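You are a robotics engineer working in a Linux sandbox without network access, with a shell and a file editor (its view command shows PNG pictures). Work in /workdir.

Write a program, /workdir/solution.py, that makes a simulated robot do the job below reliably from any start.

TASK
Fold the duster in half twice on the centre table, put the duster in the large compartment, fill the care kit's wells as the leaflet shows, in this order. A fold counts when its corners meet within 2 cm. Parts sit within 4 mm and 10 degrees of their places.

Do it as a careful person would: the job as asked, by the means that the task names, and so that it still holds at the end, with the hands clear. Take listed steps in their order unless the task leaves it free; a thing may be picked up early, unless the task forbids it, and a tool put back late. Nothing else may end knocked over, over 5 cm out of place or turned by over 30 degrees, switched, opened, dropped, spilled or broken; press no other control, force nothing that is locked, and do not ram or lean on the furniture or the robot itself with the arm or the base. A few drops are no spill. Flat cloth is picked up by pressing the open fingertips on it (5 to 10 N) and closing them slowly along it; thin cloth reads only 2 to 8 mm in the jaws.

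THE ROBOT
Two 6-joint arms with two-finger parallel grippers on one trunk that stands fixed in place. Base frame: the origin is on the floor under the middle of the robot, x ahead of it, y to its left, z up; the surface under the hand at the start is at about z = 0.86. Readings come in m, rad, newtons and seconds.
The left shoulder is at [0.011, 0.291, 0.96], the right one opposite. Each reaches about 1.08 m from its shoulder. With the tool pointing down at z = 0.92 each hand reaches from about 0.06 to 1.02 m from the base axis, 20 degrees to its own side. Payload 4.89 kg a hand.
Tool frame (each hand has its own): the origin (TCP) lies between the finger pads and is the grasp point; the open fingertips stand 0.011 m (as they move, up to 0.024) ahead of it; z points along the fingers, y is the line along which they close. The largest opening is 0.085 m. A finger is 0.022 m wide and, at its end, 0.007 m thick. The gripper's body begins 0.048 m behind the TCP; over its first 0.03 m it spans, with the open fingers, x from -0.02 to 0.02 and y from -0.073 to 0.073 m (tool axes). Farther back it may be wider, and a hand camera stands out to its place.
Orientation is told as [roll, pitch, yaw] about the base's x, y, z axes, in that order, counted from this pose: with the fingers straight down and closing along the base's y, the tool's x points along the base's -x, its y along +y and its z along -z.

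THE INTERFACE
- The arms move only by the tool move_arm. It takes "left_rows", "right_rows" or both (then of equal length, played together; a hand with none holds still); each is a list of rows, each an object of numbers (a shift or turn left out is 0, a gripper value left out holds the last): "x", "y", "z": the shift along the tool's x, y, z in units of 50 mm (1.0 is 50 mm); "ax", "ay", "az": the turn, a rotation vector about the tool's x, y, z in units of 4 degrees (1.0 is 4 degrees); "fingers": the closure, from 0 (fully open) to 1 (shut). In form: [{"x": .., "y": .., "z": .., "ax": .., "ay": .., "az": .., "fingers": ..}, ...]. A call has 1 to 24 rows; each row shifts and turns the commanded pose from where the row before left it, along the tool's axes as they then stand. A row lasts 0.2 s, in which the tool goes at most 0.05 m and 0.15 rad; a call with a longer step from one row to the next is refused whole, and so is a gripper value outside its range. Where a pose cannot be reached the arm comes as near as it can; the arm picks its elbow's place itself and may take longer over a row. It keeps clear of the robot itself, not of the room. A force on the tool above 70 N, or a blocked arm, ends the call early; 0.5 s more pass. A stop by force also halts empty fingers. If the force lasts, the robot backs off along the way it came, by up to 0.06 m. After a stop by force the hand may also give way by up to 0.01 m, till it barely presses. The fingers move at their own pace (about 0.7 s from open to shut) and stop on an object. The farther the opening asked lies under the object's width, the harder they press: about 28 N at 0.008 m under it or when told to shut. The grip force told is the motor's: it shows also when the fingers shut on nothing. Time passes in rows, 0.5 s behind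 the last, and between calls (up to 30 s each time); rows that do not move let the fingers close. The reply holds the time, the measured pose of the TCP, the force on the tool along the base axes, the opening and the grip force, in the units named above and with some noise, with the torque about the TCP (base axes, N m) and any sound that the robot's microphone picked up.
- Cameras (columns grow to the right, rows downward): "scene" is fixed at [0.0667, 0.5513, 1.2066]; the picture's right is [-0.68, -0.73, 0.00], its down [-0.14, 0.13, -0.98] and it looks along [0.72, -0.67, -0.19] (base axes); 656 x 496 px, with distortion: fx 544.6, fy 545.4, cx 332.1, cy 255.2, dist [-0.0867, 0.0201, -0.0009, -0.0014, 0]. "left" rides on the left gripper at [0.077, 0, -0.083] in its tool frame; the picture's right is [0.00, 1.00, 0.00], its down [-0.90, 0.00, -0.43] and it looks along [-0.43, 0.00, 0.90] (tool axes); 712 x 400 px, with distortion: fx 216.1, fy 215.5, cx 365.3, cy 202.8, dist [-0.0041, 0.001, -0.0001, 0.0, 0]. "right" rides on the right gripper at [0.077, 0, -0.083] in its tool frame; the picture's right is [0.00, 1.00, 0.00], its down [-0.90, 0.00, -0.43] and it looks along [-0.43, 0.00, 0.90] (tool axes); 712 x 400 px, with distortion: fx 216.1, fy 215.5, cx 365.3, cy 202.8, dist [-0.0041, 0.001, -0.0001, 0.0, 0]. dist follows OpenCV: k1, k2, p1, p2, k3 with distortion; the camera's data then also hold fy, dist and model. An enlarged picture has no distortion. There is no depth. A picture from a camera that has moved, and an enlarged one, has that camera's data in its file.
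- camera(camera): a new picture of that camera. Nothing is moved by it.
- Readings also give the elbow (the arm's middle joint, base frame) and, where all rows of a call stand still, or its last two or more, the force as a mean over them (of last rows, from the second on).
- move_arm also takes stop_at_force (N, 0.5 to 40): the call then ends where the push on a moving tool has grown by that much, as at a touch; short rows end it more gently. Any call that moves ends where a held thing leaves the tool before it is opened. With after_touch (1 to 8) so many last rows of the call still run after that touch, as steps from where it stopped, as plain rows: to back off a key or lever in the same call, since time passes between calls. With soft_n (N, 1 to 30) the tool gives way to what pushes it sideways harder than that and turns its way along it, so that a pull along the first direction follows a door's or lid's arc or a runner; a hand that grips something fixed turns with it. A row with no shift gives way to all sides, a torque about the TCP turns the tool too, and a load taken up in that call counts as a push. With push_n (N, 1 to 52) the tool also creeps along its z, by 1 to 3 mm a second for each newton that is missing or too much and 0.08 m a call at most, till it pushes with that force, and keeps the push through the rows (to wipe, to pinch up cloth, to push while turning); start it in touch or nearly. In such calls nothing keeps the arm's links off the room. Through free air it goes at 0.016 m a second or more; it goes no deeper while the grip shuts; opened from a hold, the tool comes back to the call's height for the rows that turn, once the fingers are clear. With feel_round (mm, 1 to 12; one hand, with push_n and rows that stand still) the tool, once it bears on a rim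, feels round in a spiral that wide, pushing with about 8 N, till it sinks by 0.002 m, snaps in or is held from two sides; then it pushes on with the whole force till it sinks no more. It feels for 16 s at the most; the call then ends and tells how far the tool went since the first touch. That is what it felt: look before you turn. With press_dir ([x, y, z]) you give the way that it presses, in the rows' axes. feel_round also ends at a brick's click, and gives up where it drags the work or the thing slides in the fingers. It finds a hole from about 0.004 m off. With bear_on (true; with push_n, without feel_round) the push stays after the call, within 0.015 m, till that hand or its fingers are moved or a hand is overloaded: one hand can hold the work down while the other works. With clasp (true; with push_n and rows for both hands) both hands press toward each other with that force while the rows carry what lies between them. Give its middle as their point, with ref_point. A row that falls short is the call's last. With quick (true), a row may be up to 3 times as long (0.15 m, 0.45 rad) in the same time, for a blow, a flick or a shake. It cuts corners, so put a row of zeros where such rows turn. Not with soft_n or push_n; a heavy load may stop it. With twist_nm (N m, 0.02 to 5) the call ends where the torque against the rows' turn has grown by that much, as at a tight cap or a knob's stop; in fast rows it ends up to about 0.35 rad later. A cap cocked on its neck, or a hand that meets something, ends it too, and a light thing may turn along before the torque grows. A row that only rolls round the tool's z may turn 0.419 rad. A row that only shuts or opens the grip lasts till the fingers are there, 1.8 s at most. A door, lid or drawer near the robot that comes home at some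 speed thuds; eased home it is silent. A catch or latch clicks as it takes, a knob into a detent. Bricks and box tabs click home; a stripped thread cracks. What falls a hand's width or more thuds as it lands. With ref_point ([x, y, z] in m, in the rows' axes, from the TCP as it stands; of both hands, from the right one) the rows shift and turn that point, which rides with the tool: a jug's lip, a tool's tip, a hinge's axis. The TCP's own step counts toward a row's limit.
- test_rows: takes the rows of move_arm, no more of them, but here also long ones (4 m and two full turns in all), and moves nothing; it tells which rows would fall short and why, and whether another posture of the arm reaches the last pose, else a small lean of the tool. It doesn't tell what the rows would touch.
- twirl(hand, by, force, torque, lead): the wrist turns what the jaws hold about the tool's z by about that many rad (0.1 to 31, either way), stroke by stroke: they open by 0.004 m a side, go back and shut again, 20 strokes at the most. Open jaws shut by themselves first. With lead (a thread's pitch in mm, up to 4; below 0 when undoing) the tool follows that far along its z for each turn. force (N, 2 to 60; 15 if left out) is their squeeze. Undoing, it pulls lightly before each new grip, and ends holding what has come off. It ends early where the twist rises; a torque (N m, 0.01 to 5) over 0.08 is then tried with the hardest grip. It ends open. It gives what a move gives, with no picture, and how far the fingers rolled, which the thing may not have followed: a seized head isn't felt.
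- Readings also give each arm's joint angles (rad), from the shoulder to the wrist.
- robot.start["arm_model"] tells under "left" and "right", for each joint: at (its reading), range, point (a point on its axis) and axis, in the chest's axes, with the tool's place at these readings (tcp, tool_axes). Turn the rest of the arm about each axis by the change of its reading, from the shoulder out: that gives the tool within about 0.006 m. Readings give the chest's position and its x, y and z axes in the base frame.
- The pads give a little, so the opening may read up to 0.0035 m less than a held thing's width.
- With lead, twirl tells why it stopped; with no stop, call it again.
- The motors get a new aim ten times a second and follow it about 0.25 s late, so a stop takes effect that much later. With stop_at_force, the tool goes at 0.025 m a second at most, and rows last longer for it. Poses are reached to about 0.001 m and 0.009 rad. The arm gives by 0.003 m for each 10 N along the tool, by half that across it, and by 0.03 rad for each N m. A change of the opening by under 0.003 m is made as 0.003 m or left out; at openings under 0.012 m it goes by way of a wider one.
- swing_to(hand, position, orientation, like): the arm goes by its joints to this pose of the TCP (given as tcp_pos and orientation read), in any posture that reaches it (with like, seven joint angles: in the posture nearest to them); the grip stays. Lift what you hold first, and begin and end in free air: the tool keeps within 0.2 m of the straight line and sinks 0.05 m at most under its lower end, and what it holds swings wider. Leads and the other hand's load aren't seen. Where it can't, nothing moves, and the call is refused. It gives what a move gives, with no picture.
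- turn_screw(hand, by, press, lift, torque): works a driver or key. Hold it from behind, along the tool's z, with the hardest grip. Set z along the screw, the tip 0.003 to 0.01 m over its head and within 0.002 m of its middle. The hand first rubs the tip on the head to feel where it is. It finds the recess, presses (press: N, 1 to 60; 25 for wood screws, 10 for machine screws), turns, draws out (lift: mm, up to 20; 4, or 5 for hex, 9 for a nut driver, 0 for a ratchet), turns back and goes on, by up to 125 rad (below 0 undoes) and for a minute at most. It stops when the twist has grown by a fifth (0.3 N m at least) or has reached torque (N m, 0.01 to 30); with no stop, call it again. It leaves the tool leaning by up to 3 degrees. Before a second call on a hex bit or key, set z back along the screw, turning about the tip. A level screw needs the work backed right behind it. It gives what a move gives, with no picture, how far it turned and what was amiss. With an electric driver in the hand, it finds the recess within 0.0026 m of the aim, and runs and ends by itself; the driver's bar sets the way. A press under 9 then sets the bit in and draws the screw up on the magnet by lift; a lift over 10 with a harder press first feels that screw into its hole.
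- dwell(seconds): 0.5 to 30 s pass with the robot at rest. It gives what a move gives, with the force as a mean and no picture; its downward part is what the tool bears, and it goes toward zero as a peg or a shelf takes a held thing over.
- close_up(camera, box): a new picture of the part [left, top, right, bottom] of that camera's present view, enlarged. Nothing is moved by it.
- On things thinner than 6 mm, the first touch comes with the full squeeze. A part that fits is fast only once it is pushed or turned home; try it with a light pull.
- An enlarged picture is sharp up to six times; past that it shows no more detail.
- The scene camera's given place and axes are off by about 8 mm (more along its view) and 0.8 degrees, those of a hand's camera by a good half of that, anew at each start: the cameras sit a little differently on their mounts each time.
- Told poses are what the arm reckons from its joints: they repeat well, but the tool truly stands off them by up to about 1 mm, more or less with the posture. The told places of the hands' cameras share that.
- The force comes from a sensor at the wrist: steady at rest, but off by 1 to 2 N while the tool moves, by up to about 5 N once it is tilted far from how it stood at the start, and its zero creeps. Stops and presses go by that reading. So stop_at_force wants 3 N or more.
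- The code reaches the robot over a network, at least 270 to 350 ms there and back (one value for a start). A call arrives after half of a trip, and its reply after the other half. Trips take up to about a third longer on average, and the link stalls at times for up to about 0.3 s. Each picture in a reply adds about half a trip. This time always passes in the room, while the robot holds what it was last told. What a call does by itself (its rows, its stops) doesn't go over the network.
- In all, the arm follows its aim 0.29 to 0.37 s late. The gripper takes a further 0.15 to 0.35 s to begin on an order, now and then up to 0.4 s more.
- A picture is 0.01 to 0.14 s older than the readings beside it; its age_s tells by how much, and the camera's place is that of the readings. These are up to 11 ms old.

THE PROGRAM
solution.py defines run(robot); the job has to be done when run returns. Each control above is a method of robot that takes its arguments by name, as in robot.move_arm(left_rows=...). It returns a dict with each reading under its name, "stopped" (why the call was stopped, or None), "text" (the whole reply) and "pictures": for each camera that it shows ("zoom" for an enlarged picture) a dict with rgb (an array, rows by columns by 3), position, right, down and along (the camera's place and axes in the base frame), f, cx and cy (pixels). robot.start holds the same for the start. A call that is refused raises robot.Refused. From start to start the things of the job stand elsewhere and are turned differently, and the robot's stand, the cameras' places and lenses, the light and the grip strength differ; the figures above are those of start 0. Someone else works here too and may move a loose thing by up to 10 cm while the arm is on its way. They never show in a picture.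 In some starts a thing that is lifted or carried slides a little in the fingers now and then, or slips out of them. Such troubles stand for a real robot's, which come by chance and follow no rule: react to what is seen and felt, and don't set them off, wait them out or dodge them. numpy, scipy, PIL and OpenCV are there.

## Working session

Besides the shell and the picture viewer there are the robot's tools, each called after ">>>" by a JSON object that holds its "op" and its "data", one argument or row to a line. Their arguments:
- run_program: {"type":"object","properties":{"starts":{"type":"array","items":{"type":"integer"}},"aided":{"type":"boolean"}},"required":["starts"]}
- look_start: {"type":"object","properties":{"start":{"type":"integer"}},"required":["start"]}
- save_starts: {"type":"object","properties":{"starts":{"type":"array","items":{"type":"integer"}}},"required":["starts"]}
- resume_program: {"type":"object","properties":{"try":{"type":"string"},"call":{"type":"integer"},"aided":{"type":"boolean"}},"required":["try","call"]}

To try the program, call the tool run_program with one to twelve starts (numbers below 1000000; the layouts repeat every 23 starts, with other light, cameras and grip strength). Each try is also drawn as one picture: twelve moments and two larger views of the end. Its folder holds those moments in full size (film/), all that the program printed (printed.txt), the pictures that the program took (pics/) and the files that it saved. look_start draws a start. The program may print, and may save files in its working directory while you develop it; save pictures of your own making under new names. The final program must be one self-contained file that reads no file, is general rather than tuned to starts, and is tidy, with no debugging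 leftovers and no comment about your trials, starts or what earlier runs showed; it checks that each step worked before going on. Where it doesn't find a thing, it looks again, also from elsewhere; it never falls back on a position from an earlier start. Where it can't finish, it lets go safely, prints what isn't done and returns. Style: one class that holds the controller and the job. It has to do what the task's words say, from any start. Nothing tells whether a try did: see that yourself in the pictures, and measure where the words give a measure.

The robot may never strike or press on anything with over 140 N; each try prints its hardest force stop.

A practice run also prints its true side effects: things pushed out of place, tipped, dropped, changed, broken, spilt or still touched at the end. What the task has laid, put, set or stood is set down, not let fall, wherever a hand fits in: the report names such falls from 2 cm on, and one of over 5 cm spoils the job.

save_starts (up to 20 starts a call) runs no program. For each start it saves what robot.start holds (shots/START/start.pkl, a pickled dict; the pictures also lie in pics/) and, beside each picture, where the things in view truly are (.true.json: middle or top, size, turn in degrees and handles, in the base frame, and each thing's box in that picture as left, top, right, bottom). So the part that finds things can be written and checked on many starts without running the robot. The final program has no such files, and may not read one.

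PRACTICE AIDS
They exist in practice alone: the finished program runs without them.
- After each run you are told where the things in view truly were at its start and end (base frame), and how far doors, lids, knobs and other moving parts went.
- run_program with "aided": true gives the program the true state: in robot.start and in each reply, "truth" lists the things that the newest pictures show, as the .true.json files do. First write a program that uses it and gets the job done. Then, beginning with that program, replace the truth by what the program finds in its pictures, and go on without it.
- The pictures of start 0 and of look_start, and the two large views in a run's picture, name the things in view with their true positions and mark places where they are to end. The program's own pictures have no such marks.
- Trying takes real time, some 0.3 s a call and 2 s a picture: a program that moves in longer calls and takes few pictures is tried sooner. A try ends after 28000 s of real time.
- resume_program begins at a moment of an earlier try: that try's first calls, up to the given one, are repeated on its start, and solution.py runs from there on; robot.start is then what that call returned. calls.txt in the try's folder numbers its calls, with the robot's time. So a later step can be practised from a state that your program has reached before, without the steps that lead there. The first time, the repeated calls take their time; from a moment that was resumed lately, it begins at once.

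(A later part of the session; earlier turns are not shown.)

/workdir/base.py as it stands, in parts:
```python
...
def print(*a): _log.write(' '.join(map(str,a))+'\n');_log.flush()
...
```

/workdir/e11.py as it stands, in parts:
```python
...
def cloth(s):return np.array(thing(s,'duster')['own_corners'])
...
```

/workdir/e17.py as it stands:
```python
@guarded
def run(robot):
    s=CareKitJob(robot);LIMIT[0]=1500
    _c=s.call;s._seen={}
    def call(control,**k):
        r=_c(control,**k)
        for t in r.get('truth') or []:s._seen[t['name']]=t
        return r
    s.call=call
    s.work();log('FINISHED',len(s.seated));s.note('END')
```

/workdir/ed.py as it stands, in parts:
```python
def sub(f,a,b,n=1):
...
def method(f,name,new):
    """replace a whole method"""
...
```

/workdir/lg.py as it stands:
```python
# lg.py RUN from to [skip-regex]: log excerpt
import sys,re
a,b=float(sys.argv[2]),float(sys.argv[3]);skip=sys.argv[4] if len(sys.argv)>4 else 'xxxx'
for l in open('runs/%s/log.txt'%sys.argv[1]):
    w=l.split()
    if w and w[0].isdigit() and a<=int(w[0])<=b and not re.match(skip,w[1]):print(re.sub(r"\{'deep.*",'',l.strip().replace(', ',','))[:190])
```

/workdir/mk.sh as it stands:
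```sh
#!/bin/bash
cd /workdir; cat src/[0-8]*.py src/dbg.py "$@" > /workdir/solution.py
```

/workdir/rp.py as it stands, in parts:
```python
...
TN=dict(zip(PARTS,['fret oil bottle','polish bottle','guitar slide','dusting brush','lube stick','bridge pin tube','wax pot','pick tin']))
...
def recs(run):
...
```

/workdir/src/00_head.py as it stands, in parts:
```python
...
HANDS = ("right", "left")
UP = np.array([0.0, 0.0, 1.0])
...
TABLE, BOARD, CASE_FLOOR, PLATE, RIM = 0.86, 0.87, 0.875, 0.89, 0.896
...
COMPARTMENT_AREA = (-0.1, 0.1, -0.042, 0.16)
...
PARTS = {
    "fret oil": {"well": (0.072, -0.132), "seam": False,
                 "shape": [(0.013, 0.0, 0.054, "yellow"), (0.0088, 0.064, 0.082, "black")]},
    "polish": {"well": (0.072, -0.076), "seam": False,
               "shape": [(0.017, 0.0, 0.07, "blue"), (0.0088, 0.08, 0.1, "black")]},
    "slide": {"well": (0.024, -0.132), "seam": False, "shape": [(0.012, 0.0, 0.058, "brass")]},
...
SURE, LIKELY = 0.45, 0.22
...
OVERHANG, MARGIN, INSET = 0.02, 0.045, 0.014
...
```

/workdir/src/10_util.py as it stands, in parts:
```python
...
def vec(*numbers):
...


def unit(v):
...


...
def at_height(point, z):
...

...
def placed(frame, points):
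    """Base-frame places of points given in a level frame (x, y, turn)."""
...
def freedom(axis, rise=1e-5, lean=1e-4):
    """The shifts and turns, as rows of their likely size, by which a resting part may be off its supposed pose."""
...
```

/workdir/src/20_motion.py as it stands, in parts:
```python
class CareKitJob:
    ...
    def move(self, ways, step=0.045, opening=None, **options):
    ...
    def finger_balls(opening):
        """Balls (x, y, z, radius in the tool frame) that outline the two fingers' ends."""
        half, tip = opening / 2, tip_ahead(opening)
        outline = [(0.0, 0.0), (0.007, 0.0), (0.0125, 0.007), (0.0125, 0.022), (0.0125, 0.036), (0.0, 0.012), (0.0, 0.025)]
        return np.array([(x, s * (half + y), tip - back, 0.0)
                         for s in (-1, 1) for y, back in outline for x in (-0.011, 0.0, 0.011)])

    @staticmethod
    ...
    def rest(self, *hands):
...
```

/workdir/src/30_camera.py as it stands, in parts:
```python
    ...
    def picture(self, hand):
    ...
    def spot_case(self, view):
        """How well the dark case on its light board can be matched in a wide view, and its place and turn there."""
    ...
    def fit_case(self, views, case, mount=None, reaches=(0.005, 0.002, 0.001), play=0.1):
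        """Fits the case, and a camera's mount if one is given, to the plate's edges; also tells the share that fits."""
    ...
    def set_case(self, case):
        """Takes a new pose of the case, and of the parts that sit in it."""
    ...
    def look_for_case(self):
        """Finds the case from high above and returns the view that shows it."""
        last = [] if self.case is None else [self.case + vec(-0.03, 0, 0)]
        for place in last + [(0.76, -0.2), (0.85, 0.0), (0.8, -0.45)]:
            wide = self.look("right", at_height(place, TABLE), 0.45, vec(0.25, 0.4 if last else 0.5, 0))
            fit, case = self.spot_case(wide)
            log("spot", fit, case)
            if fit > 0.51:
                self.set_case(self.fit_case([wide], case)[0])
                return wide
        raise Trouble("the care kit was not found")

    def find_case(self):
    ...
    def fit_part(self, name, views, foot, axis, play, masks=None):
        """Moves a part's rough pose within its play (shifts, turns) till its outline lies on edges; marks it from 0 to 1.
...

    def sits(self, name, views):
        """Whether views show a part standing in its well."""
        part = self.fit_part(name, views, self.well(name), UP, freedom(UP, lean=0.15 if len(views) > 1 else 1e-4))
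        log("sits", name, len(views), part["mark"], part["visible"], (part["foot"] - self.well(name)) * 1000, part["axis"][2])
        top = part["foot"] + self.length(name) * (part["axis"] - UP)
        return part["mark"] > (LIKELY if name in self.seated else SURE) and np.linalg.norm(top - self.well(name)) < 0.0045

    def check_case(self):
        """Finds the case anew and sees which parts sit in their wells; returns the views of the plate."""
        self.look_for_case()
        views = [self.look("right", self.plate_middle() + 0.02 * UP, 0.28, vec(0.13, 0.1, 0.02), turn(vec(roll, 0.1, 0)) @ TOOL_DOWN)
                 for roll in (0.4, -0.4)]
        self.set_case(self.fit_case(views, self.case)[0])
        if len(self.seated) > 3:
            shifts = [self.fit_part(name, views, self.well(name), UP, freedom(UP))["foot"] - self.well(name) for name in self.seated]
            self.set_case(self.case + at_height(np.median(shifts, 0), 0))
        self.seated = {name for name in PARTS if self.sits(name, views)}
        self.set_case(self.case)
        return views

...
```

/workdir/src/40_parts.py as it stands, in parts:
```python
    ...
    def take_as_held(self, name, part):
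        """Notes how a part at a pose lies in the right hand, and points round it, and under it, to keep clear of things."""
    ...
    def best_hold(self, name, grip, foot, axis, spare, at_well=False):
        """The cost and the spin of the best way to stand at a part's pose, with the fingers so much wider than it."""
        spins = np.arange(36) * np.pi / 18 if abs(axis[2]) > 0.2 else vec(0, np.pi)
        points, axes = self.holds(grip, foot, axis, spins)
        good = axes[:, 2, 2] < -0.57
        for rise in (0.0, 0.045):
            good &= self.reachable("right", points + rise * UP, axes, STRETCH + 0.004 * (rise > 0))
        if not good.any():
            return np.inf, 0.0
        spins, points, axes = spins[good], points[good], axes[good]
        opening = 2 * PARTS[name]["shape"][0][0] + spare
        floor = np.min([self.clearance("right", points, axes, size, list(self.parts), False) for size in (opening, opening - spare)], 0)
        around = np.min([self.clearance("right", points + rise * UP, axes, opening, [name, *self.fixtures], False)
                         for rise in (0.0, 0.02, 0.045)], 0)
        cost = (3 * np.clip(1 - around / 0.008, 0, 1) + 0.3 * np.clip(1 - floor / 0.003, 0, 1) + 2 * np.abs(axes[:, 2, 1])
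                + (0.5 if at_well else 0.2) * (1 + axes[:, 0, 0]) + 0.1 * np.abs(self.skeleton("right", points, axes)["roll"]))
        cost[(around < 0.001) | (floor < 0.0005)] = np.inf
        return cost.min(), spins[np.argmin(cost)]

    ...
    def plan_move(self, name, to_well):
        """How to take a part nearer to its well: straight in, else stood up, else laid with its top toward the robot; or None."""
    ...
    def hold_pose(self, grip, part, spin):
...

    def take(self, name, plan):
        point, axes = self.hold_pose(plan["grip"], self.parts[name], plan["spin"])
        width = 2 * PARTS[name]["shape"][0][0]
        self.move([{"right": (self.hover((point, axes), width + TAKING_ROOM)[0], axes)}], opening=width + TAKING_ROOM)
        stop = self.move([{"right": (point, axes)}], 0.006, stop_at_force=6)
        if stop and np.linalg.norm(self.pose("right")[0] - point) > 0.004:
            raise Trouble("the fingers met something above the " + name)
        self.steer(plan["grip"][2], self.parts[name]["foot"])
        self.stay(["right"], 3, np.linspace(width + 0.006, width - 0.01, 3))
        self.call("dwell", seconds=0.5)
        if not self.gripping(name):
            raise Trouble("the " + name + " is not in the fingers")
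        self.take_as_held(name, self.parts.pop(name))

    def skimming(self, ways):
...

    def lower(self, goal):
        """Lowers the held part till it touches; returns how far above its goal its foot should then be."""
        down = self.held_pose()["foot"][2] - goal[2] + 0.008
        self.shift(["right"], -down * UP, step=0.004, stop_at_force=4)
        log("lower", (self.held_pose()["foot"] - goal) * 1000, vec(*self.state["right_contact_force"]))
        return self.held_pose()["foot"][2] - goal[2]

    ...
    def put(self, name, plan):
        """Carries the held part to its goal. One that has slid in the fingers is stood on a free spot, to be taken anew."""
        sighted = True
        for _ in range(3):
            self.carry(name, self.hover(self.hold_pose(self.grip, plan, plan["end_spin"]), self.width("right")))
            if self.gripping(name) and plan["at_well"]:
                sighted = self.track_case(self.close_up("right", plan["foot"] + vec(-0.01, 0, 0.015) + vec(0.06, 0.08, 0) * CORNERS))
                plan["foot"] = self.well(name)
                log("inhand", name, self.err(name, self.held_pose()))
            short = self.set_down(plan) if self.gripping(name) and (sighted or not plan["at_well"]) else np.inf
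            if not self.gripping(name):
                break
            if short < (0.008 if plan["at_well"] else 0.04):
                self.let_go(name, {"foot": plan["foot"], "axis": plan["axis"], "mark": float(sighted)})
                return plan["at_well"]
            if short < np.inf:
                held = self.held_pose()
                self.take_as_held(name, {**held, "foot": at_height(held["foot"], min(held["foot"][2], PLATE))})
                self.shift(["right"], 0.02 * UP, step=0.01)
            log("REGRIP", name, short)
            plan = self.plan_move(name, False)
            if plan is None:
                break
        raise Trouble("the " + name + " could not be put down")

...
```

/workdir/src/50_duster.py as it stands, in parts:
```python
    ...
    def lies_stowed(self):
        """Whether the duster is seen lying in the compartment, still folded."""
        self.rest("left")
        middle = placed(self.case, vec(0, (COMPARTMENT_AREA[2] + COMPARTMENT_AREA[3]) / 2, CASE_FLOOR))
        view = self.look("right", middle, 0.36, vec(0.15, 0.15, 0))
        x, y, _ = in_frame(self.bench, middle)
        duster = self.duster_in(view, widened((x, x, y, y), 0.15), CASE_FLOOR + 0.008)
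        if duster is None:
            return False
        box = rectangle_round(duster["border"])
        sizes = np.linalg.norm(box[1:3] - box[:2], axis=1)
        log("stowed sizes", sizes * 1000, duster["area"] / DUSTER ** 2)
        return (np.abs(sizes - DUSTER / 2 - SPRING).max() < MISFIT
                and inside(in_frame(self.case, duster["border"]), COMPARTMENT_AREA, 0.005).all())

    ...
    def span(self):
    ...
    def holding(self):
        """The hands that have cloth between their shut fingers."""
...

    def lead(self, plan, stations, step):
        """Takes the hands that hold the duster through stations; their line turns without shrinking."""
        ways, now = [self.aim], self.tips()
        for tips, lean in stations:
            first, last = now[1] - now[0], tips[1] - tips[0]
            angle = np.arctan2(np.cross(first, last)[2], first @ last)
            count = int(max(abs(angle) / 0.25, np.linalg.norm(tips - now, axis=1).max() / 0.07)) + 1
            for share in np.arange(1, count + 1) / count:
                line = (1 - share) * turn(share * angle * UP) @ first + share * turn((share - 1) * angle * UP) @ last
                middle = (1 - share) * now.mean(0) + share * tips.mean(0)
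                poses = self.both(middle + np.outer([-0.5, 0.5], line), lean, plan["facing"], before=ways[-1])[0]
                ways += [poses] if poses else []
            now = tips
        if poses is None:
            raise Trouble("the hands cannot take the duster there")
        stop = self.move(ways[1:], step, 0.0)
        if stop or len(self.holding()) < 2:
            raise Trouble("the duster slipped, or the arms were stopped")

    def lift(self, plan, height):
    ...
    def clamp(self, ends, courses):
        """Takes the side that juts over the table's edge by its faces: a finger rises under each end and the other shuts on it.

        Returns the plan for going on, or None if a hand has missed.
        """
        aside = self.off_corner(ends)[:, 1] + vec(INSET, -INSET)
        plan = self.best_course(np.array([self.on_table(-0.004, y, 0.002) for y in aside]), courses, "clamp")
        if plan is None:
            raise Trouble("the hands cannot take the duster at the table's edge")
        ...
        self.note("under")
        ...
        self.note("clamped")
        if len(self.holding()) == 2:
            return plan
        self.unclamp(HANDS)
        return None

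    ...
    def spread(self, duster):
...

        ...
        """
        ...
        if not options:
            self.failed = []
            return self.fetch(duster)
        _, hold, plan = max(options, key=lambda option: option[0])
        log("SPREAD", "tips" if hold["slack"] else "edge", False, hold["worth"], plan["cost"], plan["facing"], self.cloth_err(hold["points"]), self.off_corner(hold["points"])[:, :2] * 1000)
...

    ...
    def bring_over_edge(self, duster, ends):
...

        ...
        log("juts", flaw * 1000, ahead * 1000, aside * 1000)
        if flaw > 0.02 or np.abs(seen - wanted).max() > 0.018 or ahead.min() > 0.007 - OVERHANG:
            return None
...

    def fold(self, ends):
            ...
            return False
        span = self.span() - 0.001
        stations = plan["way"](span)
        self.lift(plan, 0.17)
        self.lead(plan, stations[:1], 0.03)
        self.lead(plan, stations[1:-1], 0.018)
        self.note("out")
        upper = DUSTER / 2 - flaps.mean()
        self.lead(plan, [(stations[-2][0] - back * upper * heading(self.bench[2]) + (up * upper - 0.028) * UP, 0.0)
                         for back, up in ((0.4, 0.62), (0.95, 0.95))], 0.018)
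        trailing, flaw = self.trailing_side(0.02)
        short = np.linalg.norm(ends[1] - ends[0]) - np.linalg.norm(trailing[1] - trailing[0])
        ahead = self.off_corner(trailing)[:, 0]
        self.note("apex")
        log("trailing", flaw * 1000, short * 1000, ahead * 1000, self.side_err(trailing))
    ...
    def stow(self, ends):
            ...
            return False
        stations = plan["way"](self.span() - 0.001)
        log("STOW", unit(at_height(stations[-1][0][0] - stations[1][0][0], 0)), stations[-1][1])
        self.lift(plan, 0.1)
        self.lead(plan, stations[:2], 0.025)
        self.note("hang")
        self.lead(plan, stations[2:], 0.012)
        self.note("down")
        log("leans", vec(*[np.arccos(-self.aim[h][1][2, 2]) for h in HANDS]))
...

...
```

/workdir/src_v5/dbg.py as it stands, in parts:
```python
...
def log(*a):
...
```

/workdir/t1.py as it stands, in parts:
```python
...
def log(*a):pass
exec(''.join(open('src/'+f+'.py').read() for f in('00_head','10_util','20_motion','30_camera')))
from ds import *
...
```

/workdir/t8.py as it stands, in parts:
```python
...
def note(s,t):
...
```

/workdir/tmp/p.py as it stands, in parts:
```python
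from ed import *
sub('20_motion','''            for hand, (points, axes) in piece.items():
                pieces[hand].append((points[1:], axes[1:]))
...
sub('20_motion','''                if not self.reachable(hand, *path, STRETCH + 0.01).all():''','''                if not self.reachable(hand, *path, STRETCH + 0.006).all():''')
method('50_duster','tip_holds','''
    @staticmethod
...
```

```bash
cd /workdir; rm -rf src_v6; cp -r src src_v6; cat > tmp/a.py <<'E'
from ed import *
sub('20_motion','''        self.failed = []
''','''        self.failed = []
        self.balked = []
''')
sub('20_motion','''        outline = [(0.0, 0.0), (0.007, 0.0), (0.0125, 0.007), (0.0125, 0.022), (0.0125, 0.036), (0.0, 0.012), (0.0, 0.025)]
        return np.array([(x, s * (half + y), tip - back, 0.0)
                         for s in (-1, 1) for y, back in outline for x in (-0.011, 0.0, 0.011)])
''','''        profile = [(0.0, back) for back in (0.0, 0.006, 0.012, 0.018, 0.025)] + [(0.007, 0.0)]
        profile += [(0.0125, back) for back in (0.007, 0.014, 0.022, 0.036)]
        return np.array([(x, side * (half + y), tip - back, 0.0) for side in (-1, 1) for y, back in profile
                         for x in np.linspace(-0.011, 0.011, 3 if back else 5)])
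''')
sub('40_parts','''        good = axes[:, 2, 2] < -0.57
''','''        opening = 2 * PARTS[name]["shape"][0][0] + spare
        lowest = points[:, 2] + (axes[:, 2] @ self.finger_balls(opening - spare)[:, :3].T).min(1)
        good = (axes[:, 2, 2] < -0.57) & (lowest > TABLE)
''')
sub('40_parts','''        spins, points, axes = spins[good], points[good], axes[good]
        opening = 2 * PARTS[name]["shape"][0][0] + spare
''','''        spins, points, axes = spins[good], points[good], axes[good]
''')
sub('40_parts','''        cost[(around < 0.001) | (floor < 0.0005)] = np.inf
''','''        for failed in self.balked:
            cost += 1.5 * ((np.linalg.norm(points - failed[0], axis=1) < 0.008) & (np.abs(axes - failed[1]).max((1, 2)) < 0.25))
        cost[(around < 0.001) | (floor < 0.0005)] = np.inf
''')
sub('40_parts','''    def take(self, name, plan):
        point, axes = self.hold_pose(plan["grip"], self.parts[name], plan["spin"])
''','''    def take(self, name, plan):
        """Grips a resting part as planned. A pose in which that fails is kept in mind, to be shunned."""
        point, axes = self.hold_pose(plan["grip"], self.parts[name], plan["spin"])
        self.balked.append((point, axes))
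''')
sub('40_parts','''        self.take_as_held(name, self.parts.pop(name))
''','''        self.balked.pop()
        self.take_as_held(name, self.parts.pop(name))
''')
sub('30_camera','''            if fit > 0.51:
                self.set_case(self.fit_case([wide], case)[0])
                return wide
''','''            if fit > 0.51:
                if self.case is None or np.abs((case - self.case) * vec(1, 1, 0.15)).max() > 0.007:
                    self.set_case(self.fit_case([wide], case)[0])
                return wide
''')
method('30_camera','sits','''    def sits(self, name, views):
        """Whether views show a part standing in its well; two views also tell it from one that stands on the rim."""
        well = self.well(name)
        part = self.fit_part(name, views, well, UP, freedom(UP))
        raised = self.fit_part(name, views, at_height(well, PLATE), UP, freedom(UP))["mark"] if len(views) > 1 else 0.0
        log("sits", name, len(views), part["mark"], raised, (part["foot"] - well) * 1000)
        least, play = (LIKELY, 0.003 + 0.002 * len(views)) if name in self.seated else (0.75 * SURE, 0.0045)
        return part["mark"] > max(least, raised - 0.03) and np.linalg.norm(part["foot"] - well) < play
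''')
sub('30_camera','''        self.set_case(self.fit_case(views, self.case)[0])
        if len(self.seated) > 3:
''','''        if len(self.seated) < 6:
            self.set_case(self.fit_case(views, self.case)[0])
        for _ in range(2 * (len(self.seated) > 3)):
''')
sub('50_duster','ahead.min() > 0.007 - OVERHANG:','ahead.mean() > -0.005:')
sub('50_duster','''        if len(self.holding()) == 2:
            return plan
''','''        if len(self.holding()) == 2 and max(map(self.width, HANDS)) < 0.0055 + 0.0015 * self.folds:
            return plan
''')
sub('50_duster','Returns the plan for going on, or None if a hand has missed.','Returns the plan for going on, or None if a hand has missed or has bunched the cloth.')
E
PYTHONPATH=.:$PYTHONPATH python3 tmp/a.py; cat ed.py; grep -n "def sits" -A10 src/30_camera.py; sed -n 1,40p t6.py
```

```text
def sub(f,a,b,n=1):
    f='/workdir/src/'+f+'.py';s=open(f).read();assert a in s,(f,a[:70]);open(f,'w').write(s.replace(a,b,n))
def method(f,name,new):
    """replace a whole method"""
    import re
    f='/workdir/src/'+f+'.py';s=open(f).read();m=re.search(r'(    @staticmethod\n)?    def '+name+r'\(.*?(?=\n    (def |@static|# ----)|\Z)',s,re.S);assert m,name
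    open(f,'w').write(s[:m.start()]+new.strip('\n')+'\n'+s[m.end():] if new.strip() else s[:m.start()]+s[m.end()+1:])
405:    def sits(self, name, views):
406-        """Whether views show a part standing in its well; two views also tell it from one that stands on the rim."""
407-        well = self.well(name)
408-        part = self.fit_part(name, views, well, UP, freedom(UP))
409-        raised = self.fit_part(name, views, at_height(well, PLATE), UP, freedom(UP))["mark"] if len(views) > 1 else 0.0
410-        log("sits", name, len(views), part["mark"], raised, (part["foot"] - well) * 1000)
411-        least, play = (LIKELY, 0.003 + 0.002 * len(views)) if name in self.seated else (0.75 * SURE, 0.0045)
412-        return part["mark"] > max(least, raised - 0.03) and np.linalg.norm(part["foot"] - well) < play
413-
414-    def check_case(self):
415-        """Finds the case anew and sees which parts sit in their wells; returns the views of the plate."""
# planner test on true layouts with the kinematic stand-in
import sys,time,os
os.chdir('tmp');sys.path.insert(0,'..')
from solution import *
import fake
from tr import truth
def tpose(t,c,n):
    m=vec(*t['centre']);h=CareKitJob.length(n)
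    if t['tilt']<5:a=UP
    else:
        a=heading(np.radians(t['yaw']+90))
        rel=m-c;out=vec(0,1,0) if rel[1]>.17 else vec(0,-1,0) if (rel[1]<-.3 and abs(a[1])>.7) else vec(-1,0,0)
        if t['tilt']<60:a=np.cos(np.radians(t['tilt']))*UP+np.sin(np.radians(t['tilt']))*out
        else:a=a*np.sign(a@out)
    return {'foot':m-a*h/2,'axis':a,'mark':1}
_sk=CareKitJob.skimming;_pl=CareKitJob.play;F={};last=[0]
def sk(s,w):
    r=_sk(s,w);F[id(r[0])]=(r,len(w));return r
def pl(s,p,*a,**k):
    if id(p.get('right',[0])[0]) in F:r,n=F[id(p['right'][0])];last[0]='(%d,%dr,%.0f)'%(n,len(r[2]),r[2].max()*1000)
    return _pl(s,p,*a,**k)
CareKitJob.skimming=sk;CareKitJob.play=pl
def world(s):
    T=truth(s);c=vec(*T['large compartment']['top']);j=CareKitJob(fake.Fake(s));j.set_case(vec(c[0],c[1]-.059,0));j.bench=j.case;j.board=(-.182,.114,-.222,.222)
    j.fixtures['board']=[box_on(j.bench,j.board,TABLE,BOARD)]
    j.parts={n:tpose(T[TN[n]],c,n) for n in PARTS if TN[n] in T};j.rest('left');return j
if __name__=='__main__':
  for s in (map(int,sys.argv[1:]) if len(sys.argv)>1 else range(23)):
    j=world(s);o=[];t0=time.time()
    for n in PARTS:
        if n not in j.parts:o.append(n[:4]+'?');continue
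        for k in range(4):
            try:
                p=j.plan_move(n,True);a=j.hold_pose(p['grip'],j.parts[n],p['spin']);j.travel({'right':j.hover(a,.085)},.085);j.move([{'right':a}],opening=2*PARTS[n]['shape'][0][0])
                j.take_as_held(n,j.parts.pop(n));b=j.hold_pose(j.grip,p,p['end_spin']);j.carry(n,j.hover(b,j.width('right')));j.move([{'right':b}]);j.let_go(n,{'foot':p['foot'],'axis':p['axis'],'mark':1})
            except Trouble as e:o.append(n[:4]+' !!'+str(e));j.load['right']=j.grip=None;break
            o.append('%s%s%.0f%s'%(n[:3] if k==0 else '>','' if p['at_well'] else '*',np.degrees(p['grip'][1]),last[0]));last[0]='T'
            if p['at_well']:break
    print(s,'%.0fs'%(time.time()-t0),' '.join(o))
```

```bash
cd /workdir; cat > t23.py <<'E'
# when did things move without being handled?
from rp import *
for d in sorted(glob.glob('runs/%s_start*'%sys.argv[1])):
    run=d.split('/')[-1];seen={};out=[];L=[l.split() for l in open(d+'/log.txt')]
    for r in recs(run):
        for t in r['truth'] or []:
            n=t['name']
            if 'centre' not in t or n=='duster':continue
            c=vec(*t['centre'])
            if n in seen and np.linalg.norm(c-seen[n][1])>.004:
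                key=next((k for k in TN if TN[k]==n),n)
                handled=any(len(w)>2 and w[0].isdigit() and w[1]=='approach' and key in ' '.join(w) and seen[n][0]-40<=int(w[0])<=r['t'] for w in L)
                if not handled:out.append('%s %d-%d %s'%(n,seen[n][0],r['t'],np.round((c-seen[n][1])*1000).astype(int).tolist()))
            seen[n]=r['t'],c
    print(run[-3:],out)
E
python3 t23.py 028; python3 t23.py 027; ./mk.sh e17.py; time python3 t6.py 1 7 14 2>&1 | cut -c1-260
```

```text
t47 []
t49 []
t51 []
t52 []
t53 []
t54 []
t58 []
t61 []
t62 []
t63 []
t64 ['pick tin 906-909 [5, 30, 0]']
t67 []
t46 []
t47 []
t48 []
t50 []
t55 []
t56 []
t57 []
t59 ['polish bottle 657-700 [-6, -6, -2]']
t60 []
t65 []
t66 ['lube stick 621-668 [36, -5, 0]', 'lube stick 668-684 [-9, 1, 0]', 'lube stick 684-715 [22, -2, 0]', 'care kit case 1649-1669 [3, 29, 0]']
t68 []
1 10s fre*90(3,43r,38) >*52(3,47r,37) >10(1,13r,37) pol10(3,24r,37) sli0(1,17r,34) bru0(3,18r,36) lub*45(1,20r,22) >0(3,17r,33) pin0(1,9r,34) wax*45(3,44r,36) >0(1,11r,34) pic0(3,21r,42)
7 5s fre10(1,20r,37) pol10(1,23r,37) sli0(1,13r,34) bru0(1,18r,36) lub0(3,13r,33) pin0(3,22r,34) wax*45(1,19r,23) >0(1,9r,34) pic0(1,9r,36)
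14 9s fre*105(3,43r,54) >*45(1,20r,13) >0(1,15r,36) pol0(1,23r,37) sli0(1,16r,34) bru0(1,17r,36) lub0(3,22r,33) pin0(1,10r,34) wax0(3,20r,49) pic*45(1,19r,18) >0(1,10r,51)
real	0m24.452s
user	0m24.399s
sys	0m0.074s
```

```bash
cd /workdir; python3 lg.py 027_start66 1590 1720 'search|sits' | cut -c1-170; python3 lg.py 027_start66 600 720 'search|sits' | cut -c1-150 | head -24
```

```text
1602 inspected brush 0.457 0.479 err [0.9,3.6,-0.5] tilt 0/1
1623 inspected brush 0.425 0.483 err [3.9,11.6,2.1] tilt 0/18
1644 inspected lube stick 0.335 0.432 err [-78.4,-141.9,5.4] tilt 90/84
1649 approach fret oil True 0.069 lean 0.0 True 0.295 0.004 err [0.6,1.7,-0.0] tilt 0/0
1669 sight 0.112 [0.3,-4.3]
1669 inhand fret oil err [7.8,7.4,38.9] tilt 17/1
1669 REGRIP fret oil inf
1689 spot 0.678 [0.788,-0.194,0.0]
621 SEEN 0 0.58 0.58 (314,30,4) (233,216,1) (269,339,1) (62,141,1) | tips (-77,-377,281) (182,237,367) w [85.1,85.1] 0/0
621 SPREAD edge True 0.339 0.035 (-1,-1) c3:16 c2:21 span 249 0.0
643 pinched 0.57 (301,17,1) (233,217,1) (273,330,18) (65,137,17) | tips (78,148,18) (261,318,18) w [2.6,2.6] 27/43
668 SEEN 0 0.90 0.89 (54,17,3) (32,311,6) (276,329,15) (292,40,7) | tips (-75,-379,285) (182,235,366) w [85.1,85.1] 0/0
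668 side 0 3.1 -2.7 true-seen [[[5,0,3]],[[4,0,6]]]
668 SLIDE 0 -0.071 [-61.5,24.2]
684 SEEN 0 0.89 0.87 (-17,47,-10) (-14,341,6) (222,340,7) (225,49,5) | tips (-76,-379,287) (183,235,366) w [85.1,85.1] 0/0
684 side 0 5.6 0.004 true-seen [[[2,0,-10]],[[6,1,6]]]
684 CLAMP 0.004 (1,-1) [0.93,0.93]
695 under 0.87 (-16,48,12) (-14,341,6) (222,340,7) (226,49,5) | tips (16,61,21) (10,325,16) w [56.3,58.9] 0/11
697 clamped 0.89 (-20,50,15) (-16,342,4) (221,340,5) (221,49,4) | tips (-5,61,4) (-11,324,0) w [2.6,3.5] 19/43
712 out 0.96 (278,46,46) (280,339,33) (-1,331,1) (15,36,1) | tips (279,59,29) (280,322,26) w [1.9,1.6] 17/43
716 apex 0.62 (164,48,134) (163,338,122) (-1,331,1) (15,36,1) | tips (163,59,115) (163,321,115) w [1.9,1.6] 17/43
716 trailing 1.6 4.0 [14.7,-2.4] true-seen [[[0,-6,1]],[[2,1,1]]]
```

```bash
cd /workdir; cat > tmp/a.py <<'E'
from ed import *
sub('40_parts','''    def lower(self, goal):
''','''    def case_was_moved(self):
        """Whether the right hand, from where it is, sees the case elsewhere than it was thought; takes the new pose if so."""
        view = self.picture("right")
        fit = self.fit_case([view], self.case, play=0.004)[1]
        log("watch", fit)
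        if fit > 0.6:
            return False
        case, better = self.fit_case([view], self.spot_case(view)[1], reaches=(0.008, 0.005, 0.002, 0.001))
        log("regain", better, case - self.case)
        moved = better > max(fit + 0.1, 0.45) and 0.004 < np.linalg.norm((case - self.case) * vec(1, 1, 0.15)) < 0.15
        if moved:
            self.set_case(case)
        return moved

    def lower(self, goal):
''')
sub('40_parts','''            plan = self.plan_move(name, False)
            if plan is None:
''','''            sighted = sighted or self.case_was_moved()
            plan = self.plan_move(name, sighted and short == np.inf)
            if plan is None:
''')
sub('50_duster','def lead(self, plan, stations, step):','def lead(self, plan, stations, step, **options):')
sub('50_duster','stop = self.move(ways[1:], step, 0.0)','stop = self.move(ways[1:], step, 0.0, **options)')
sub('50_duster','''        stations = plan["way"](self.span() - 0.001)
        log("STOW", unit(at_height(stations[-1][0][0] - stations[1][0][0], 0)), stations[-1][1])
        self.lift(plan, 0.1)
        self.lead(plan, stations[:2], 0.025)
        self.note("hang")
        self.lead(plan, stations[2:], 0.012)
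''','''        span = self.span() - 0.001
        self.lift(plan, 0.1)
        for first in (0, 1, 1):
            stations = plan["way"](span)
            log("STOW", unit(at_height(stations[-1][0][0] - stations[1][0][0], 0)), stations[-1][1])
            self.lead(plan, stations[first:2], 0.025)
            self.note("hang")
            if not self.case_was_moved():
                self.lead(plan, stations[2:4], 0.012)
                if not self.case_was_moved():
                    break
        self.lead(plan, stations[4:], 0.005, stop_at_force=12)
''')
sub('50_duster','''        self.rest("left")
        middle = placed(self.case, vec(0, (COMPARTMENT_AREA[2] + COMPARTMENT_AREA[3]) / 2, CASE_FLOOR))
''','''        self.rest("left")
        self.look_for_case()
        middle = placed(self.case, vec(0, (COMPARTMENT_AREA[2] + COMPARTMENT_AREA[3]) / 2, CASE_FLOOR))
''')
E
PYTHONPATH=.:$PYTHONPATH python3 tmp/a.py; ./mk.sh e17.py; cat e17.py | head -3; sed -i 's/LIMIT\[0\]=1500/LIMIT[0]=1700/' e17.py; ./mk.sh e17.py; timeout 500 python3 t8.py 2>&1 | tail -8 | cut -c1-200
```

```text
@guarded
def run(robot):
    s=CareKitJob(robot);LIMIT[0]=1500
```

```bash
cd /workdir; cat t8.py | head -40; (time timeout 100 python3 t8.py 0) 2>&1 | tail -8 | cut -c1-200
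```

```text
# cloth planner test on true layouts with the kinematic stand-in
from t6 import *
import solution
def square(j,x,y,a,b):
    C=[j.on_table(x+p,y+q,.003) for p,q in((0,0),(a,0),(a,b),(0,b))]
    border=np.vstack([np.linspace(C[i],C[(i+1)%4],int(np.linalg.norm(C[i]-C[(i+1)%4])*1000),endpoint=False) for i in range(4)])
    cs=corners_of(border)
    for c in cs:c['mark']=c['square']
    return {'border':border,'corners':cs,'area':a*b,'inner':np.mean(C,0)[None],'whole':True}
solution.log=lambda *a:print(' ',*[np.round(x,2) if isinstance(x,(float,np.ndarray)) else x for x in a[:4]],end='') if a[0] in('CLAMP','STOW','leans','FETCH') else 0
CareKitJob.cloth_err=CareKitJob.side_err=lambda *a:''
def note(s,t):
    if t in('down',):print('',t,np.round([np.degrees(np.arccos(-s.pose(h)[1][2,2])) for h in HANDS]),end='')
CareKitJob.note=note;CareKitJob.holding=lambda s:[h for h in HANDS if s.width(h)<.01];CareKitJob.look_for_case=lambda s:0
CareKitJob.trailing_side=lambda s,a:(np.array([s.on_table(a,y,.003) for y in s.off_corner(s.tips())[:,1]+vec(-INSET,INSET)]),0.)
_p=CareKitJob.play;gap=[1,1,1]
def p(s,paths,*a,**k):
    if len(paths)==2:gap[0]=min(gap[0],s.arms_apart(paths['right'],paths['left'],.0).min())
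    for h,x in paths.items():
        c,r=s.balls(h,*x,0.,fingers=False);gap[1]=min(gap[1],(s.distance(c)-r).min());gap[2]=min(gap[2],s.skeleton(h,*x)['stretch'].min())
    return _p(s,paths,*a,**k)
CareKitJob.play=p
def G():print(' gap %.3f %.3f st %.2f %.1fs'%(*gap,time.time()-t0));gap[:]=1,1,1;j.rest(*HANDS)
for s in map(int,sys.argv[1:]):
    j=world(s);print(s,j.case);t0=time.time();j.zone=(-.229,.204,.222,.69);j.fixtures['dispenser']=[box_on(j.bench,(-.03,.5,.685,1.2),TABLE,TABLE+.21)];j.fixtures['table']=[box_on(j.bench,(-.229,1,-2,2),0,TABLE)]
    j.parts={n:p for n,p in j.parts.items() if p['foot'][1]-j.case[1]<.157};D=DUSTER
    try:
        if os.environ.get('ALL'):
            j.spread(square(j,.03,.045,D,D));G();j.fetch(square(j,.15,-.24,.15,.15));G()
        for f,(a,b),(c,d) in((0,(D,D),(D,D)),(1,(D/2,D),(D,D/2)),(2,(D/2,D/2),(D/2,D/2))):
            q=square(j,.025,.045,a,b);j.folds=f;j.slide(q,j.side_to_hold(q),-.023);j.rest(*HANDS)
            q=square(j,-.02,.045,c,d);e=j.side_to_hold(q);(j.fold if f<2 else j.stow)(e);G()
    except Trouble as e:print('  TROUBLE',e)
0 [ 0.779 -0.22   0.   ]
  CLAMP 0.02 (1, -1) [0.93 0.86] down [46. 46.] gap 0.058 0.017 st 0.20 0.7s
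  CLAMP 0.08 (-1, 1) [0.93 0.93] down [43. 41.] gap 0.011 0.018 st 0.26 1.4s
  CLAMP 0.14 (-1, 1) [0.93 0.93]  STOW [-1.  0.  0.] 0.6 down [17. 35.]  leans [0.3  0.61] gap 0.011 0.012 st 0.26 2.2s

real	0m2.791s
user	0m2.707s
sys	0m0.135s
```

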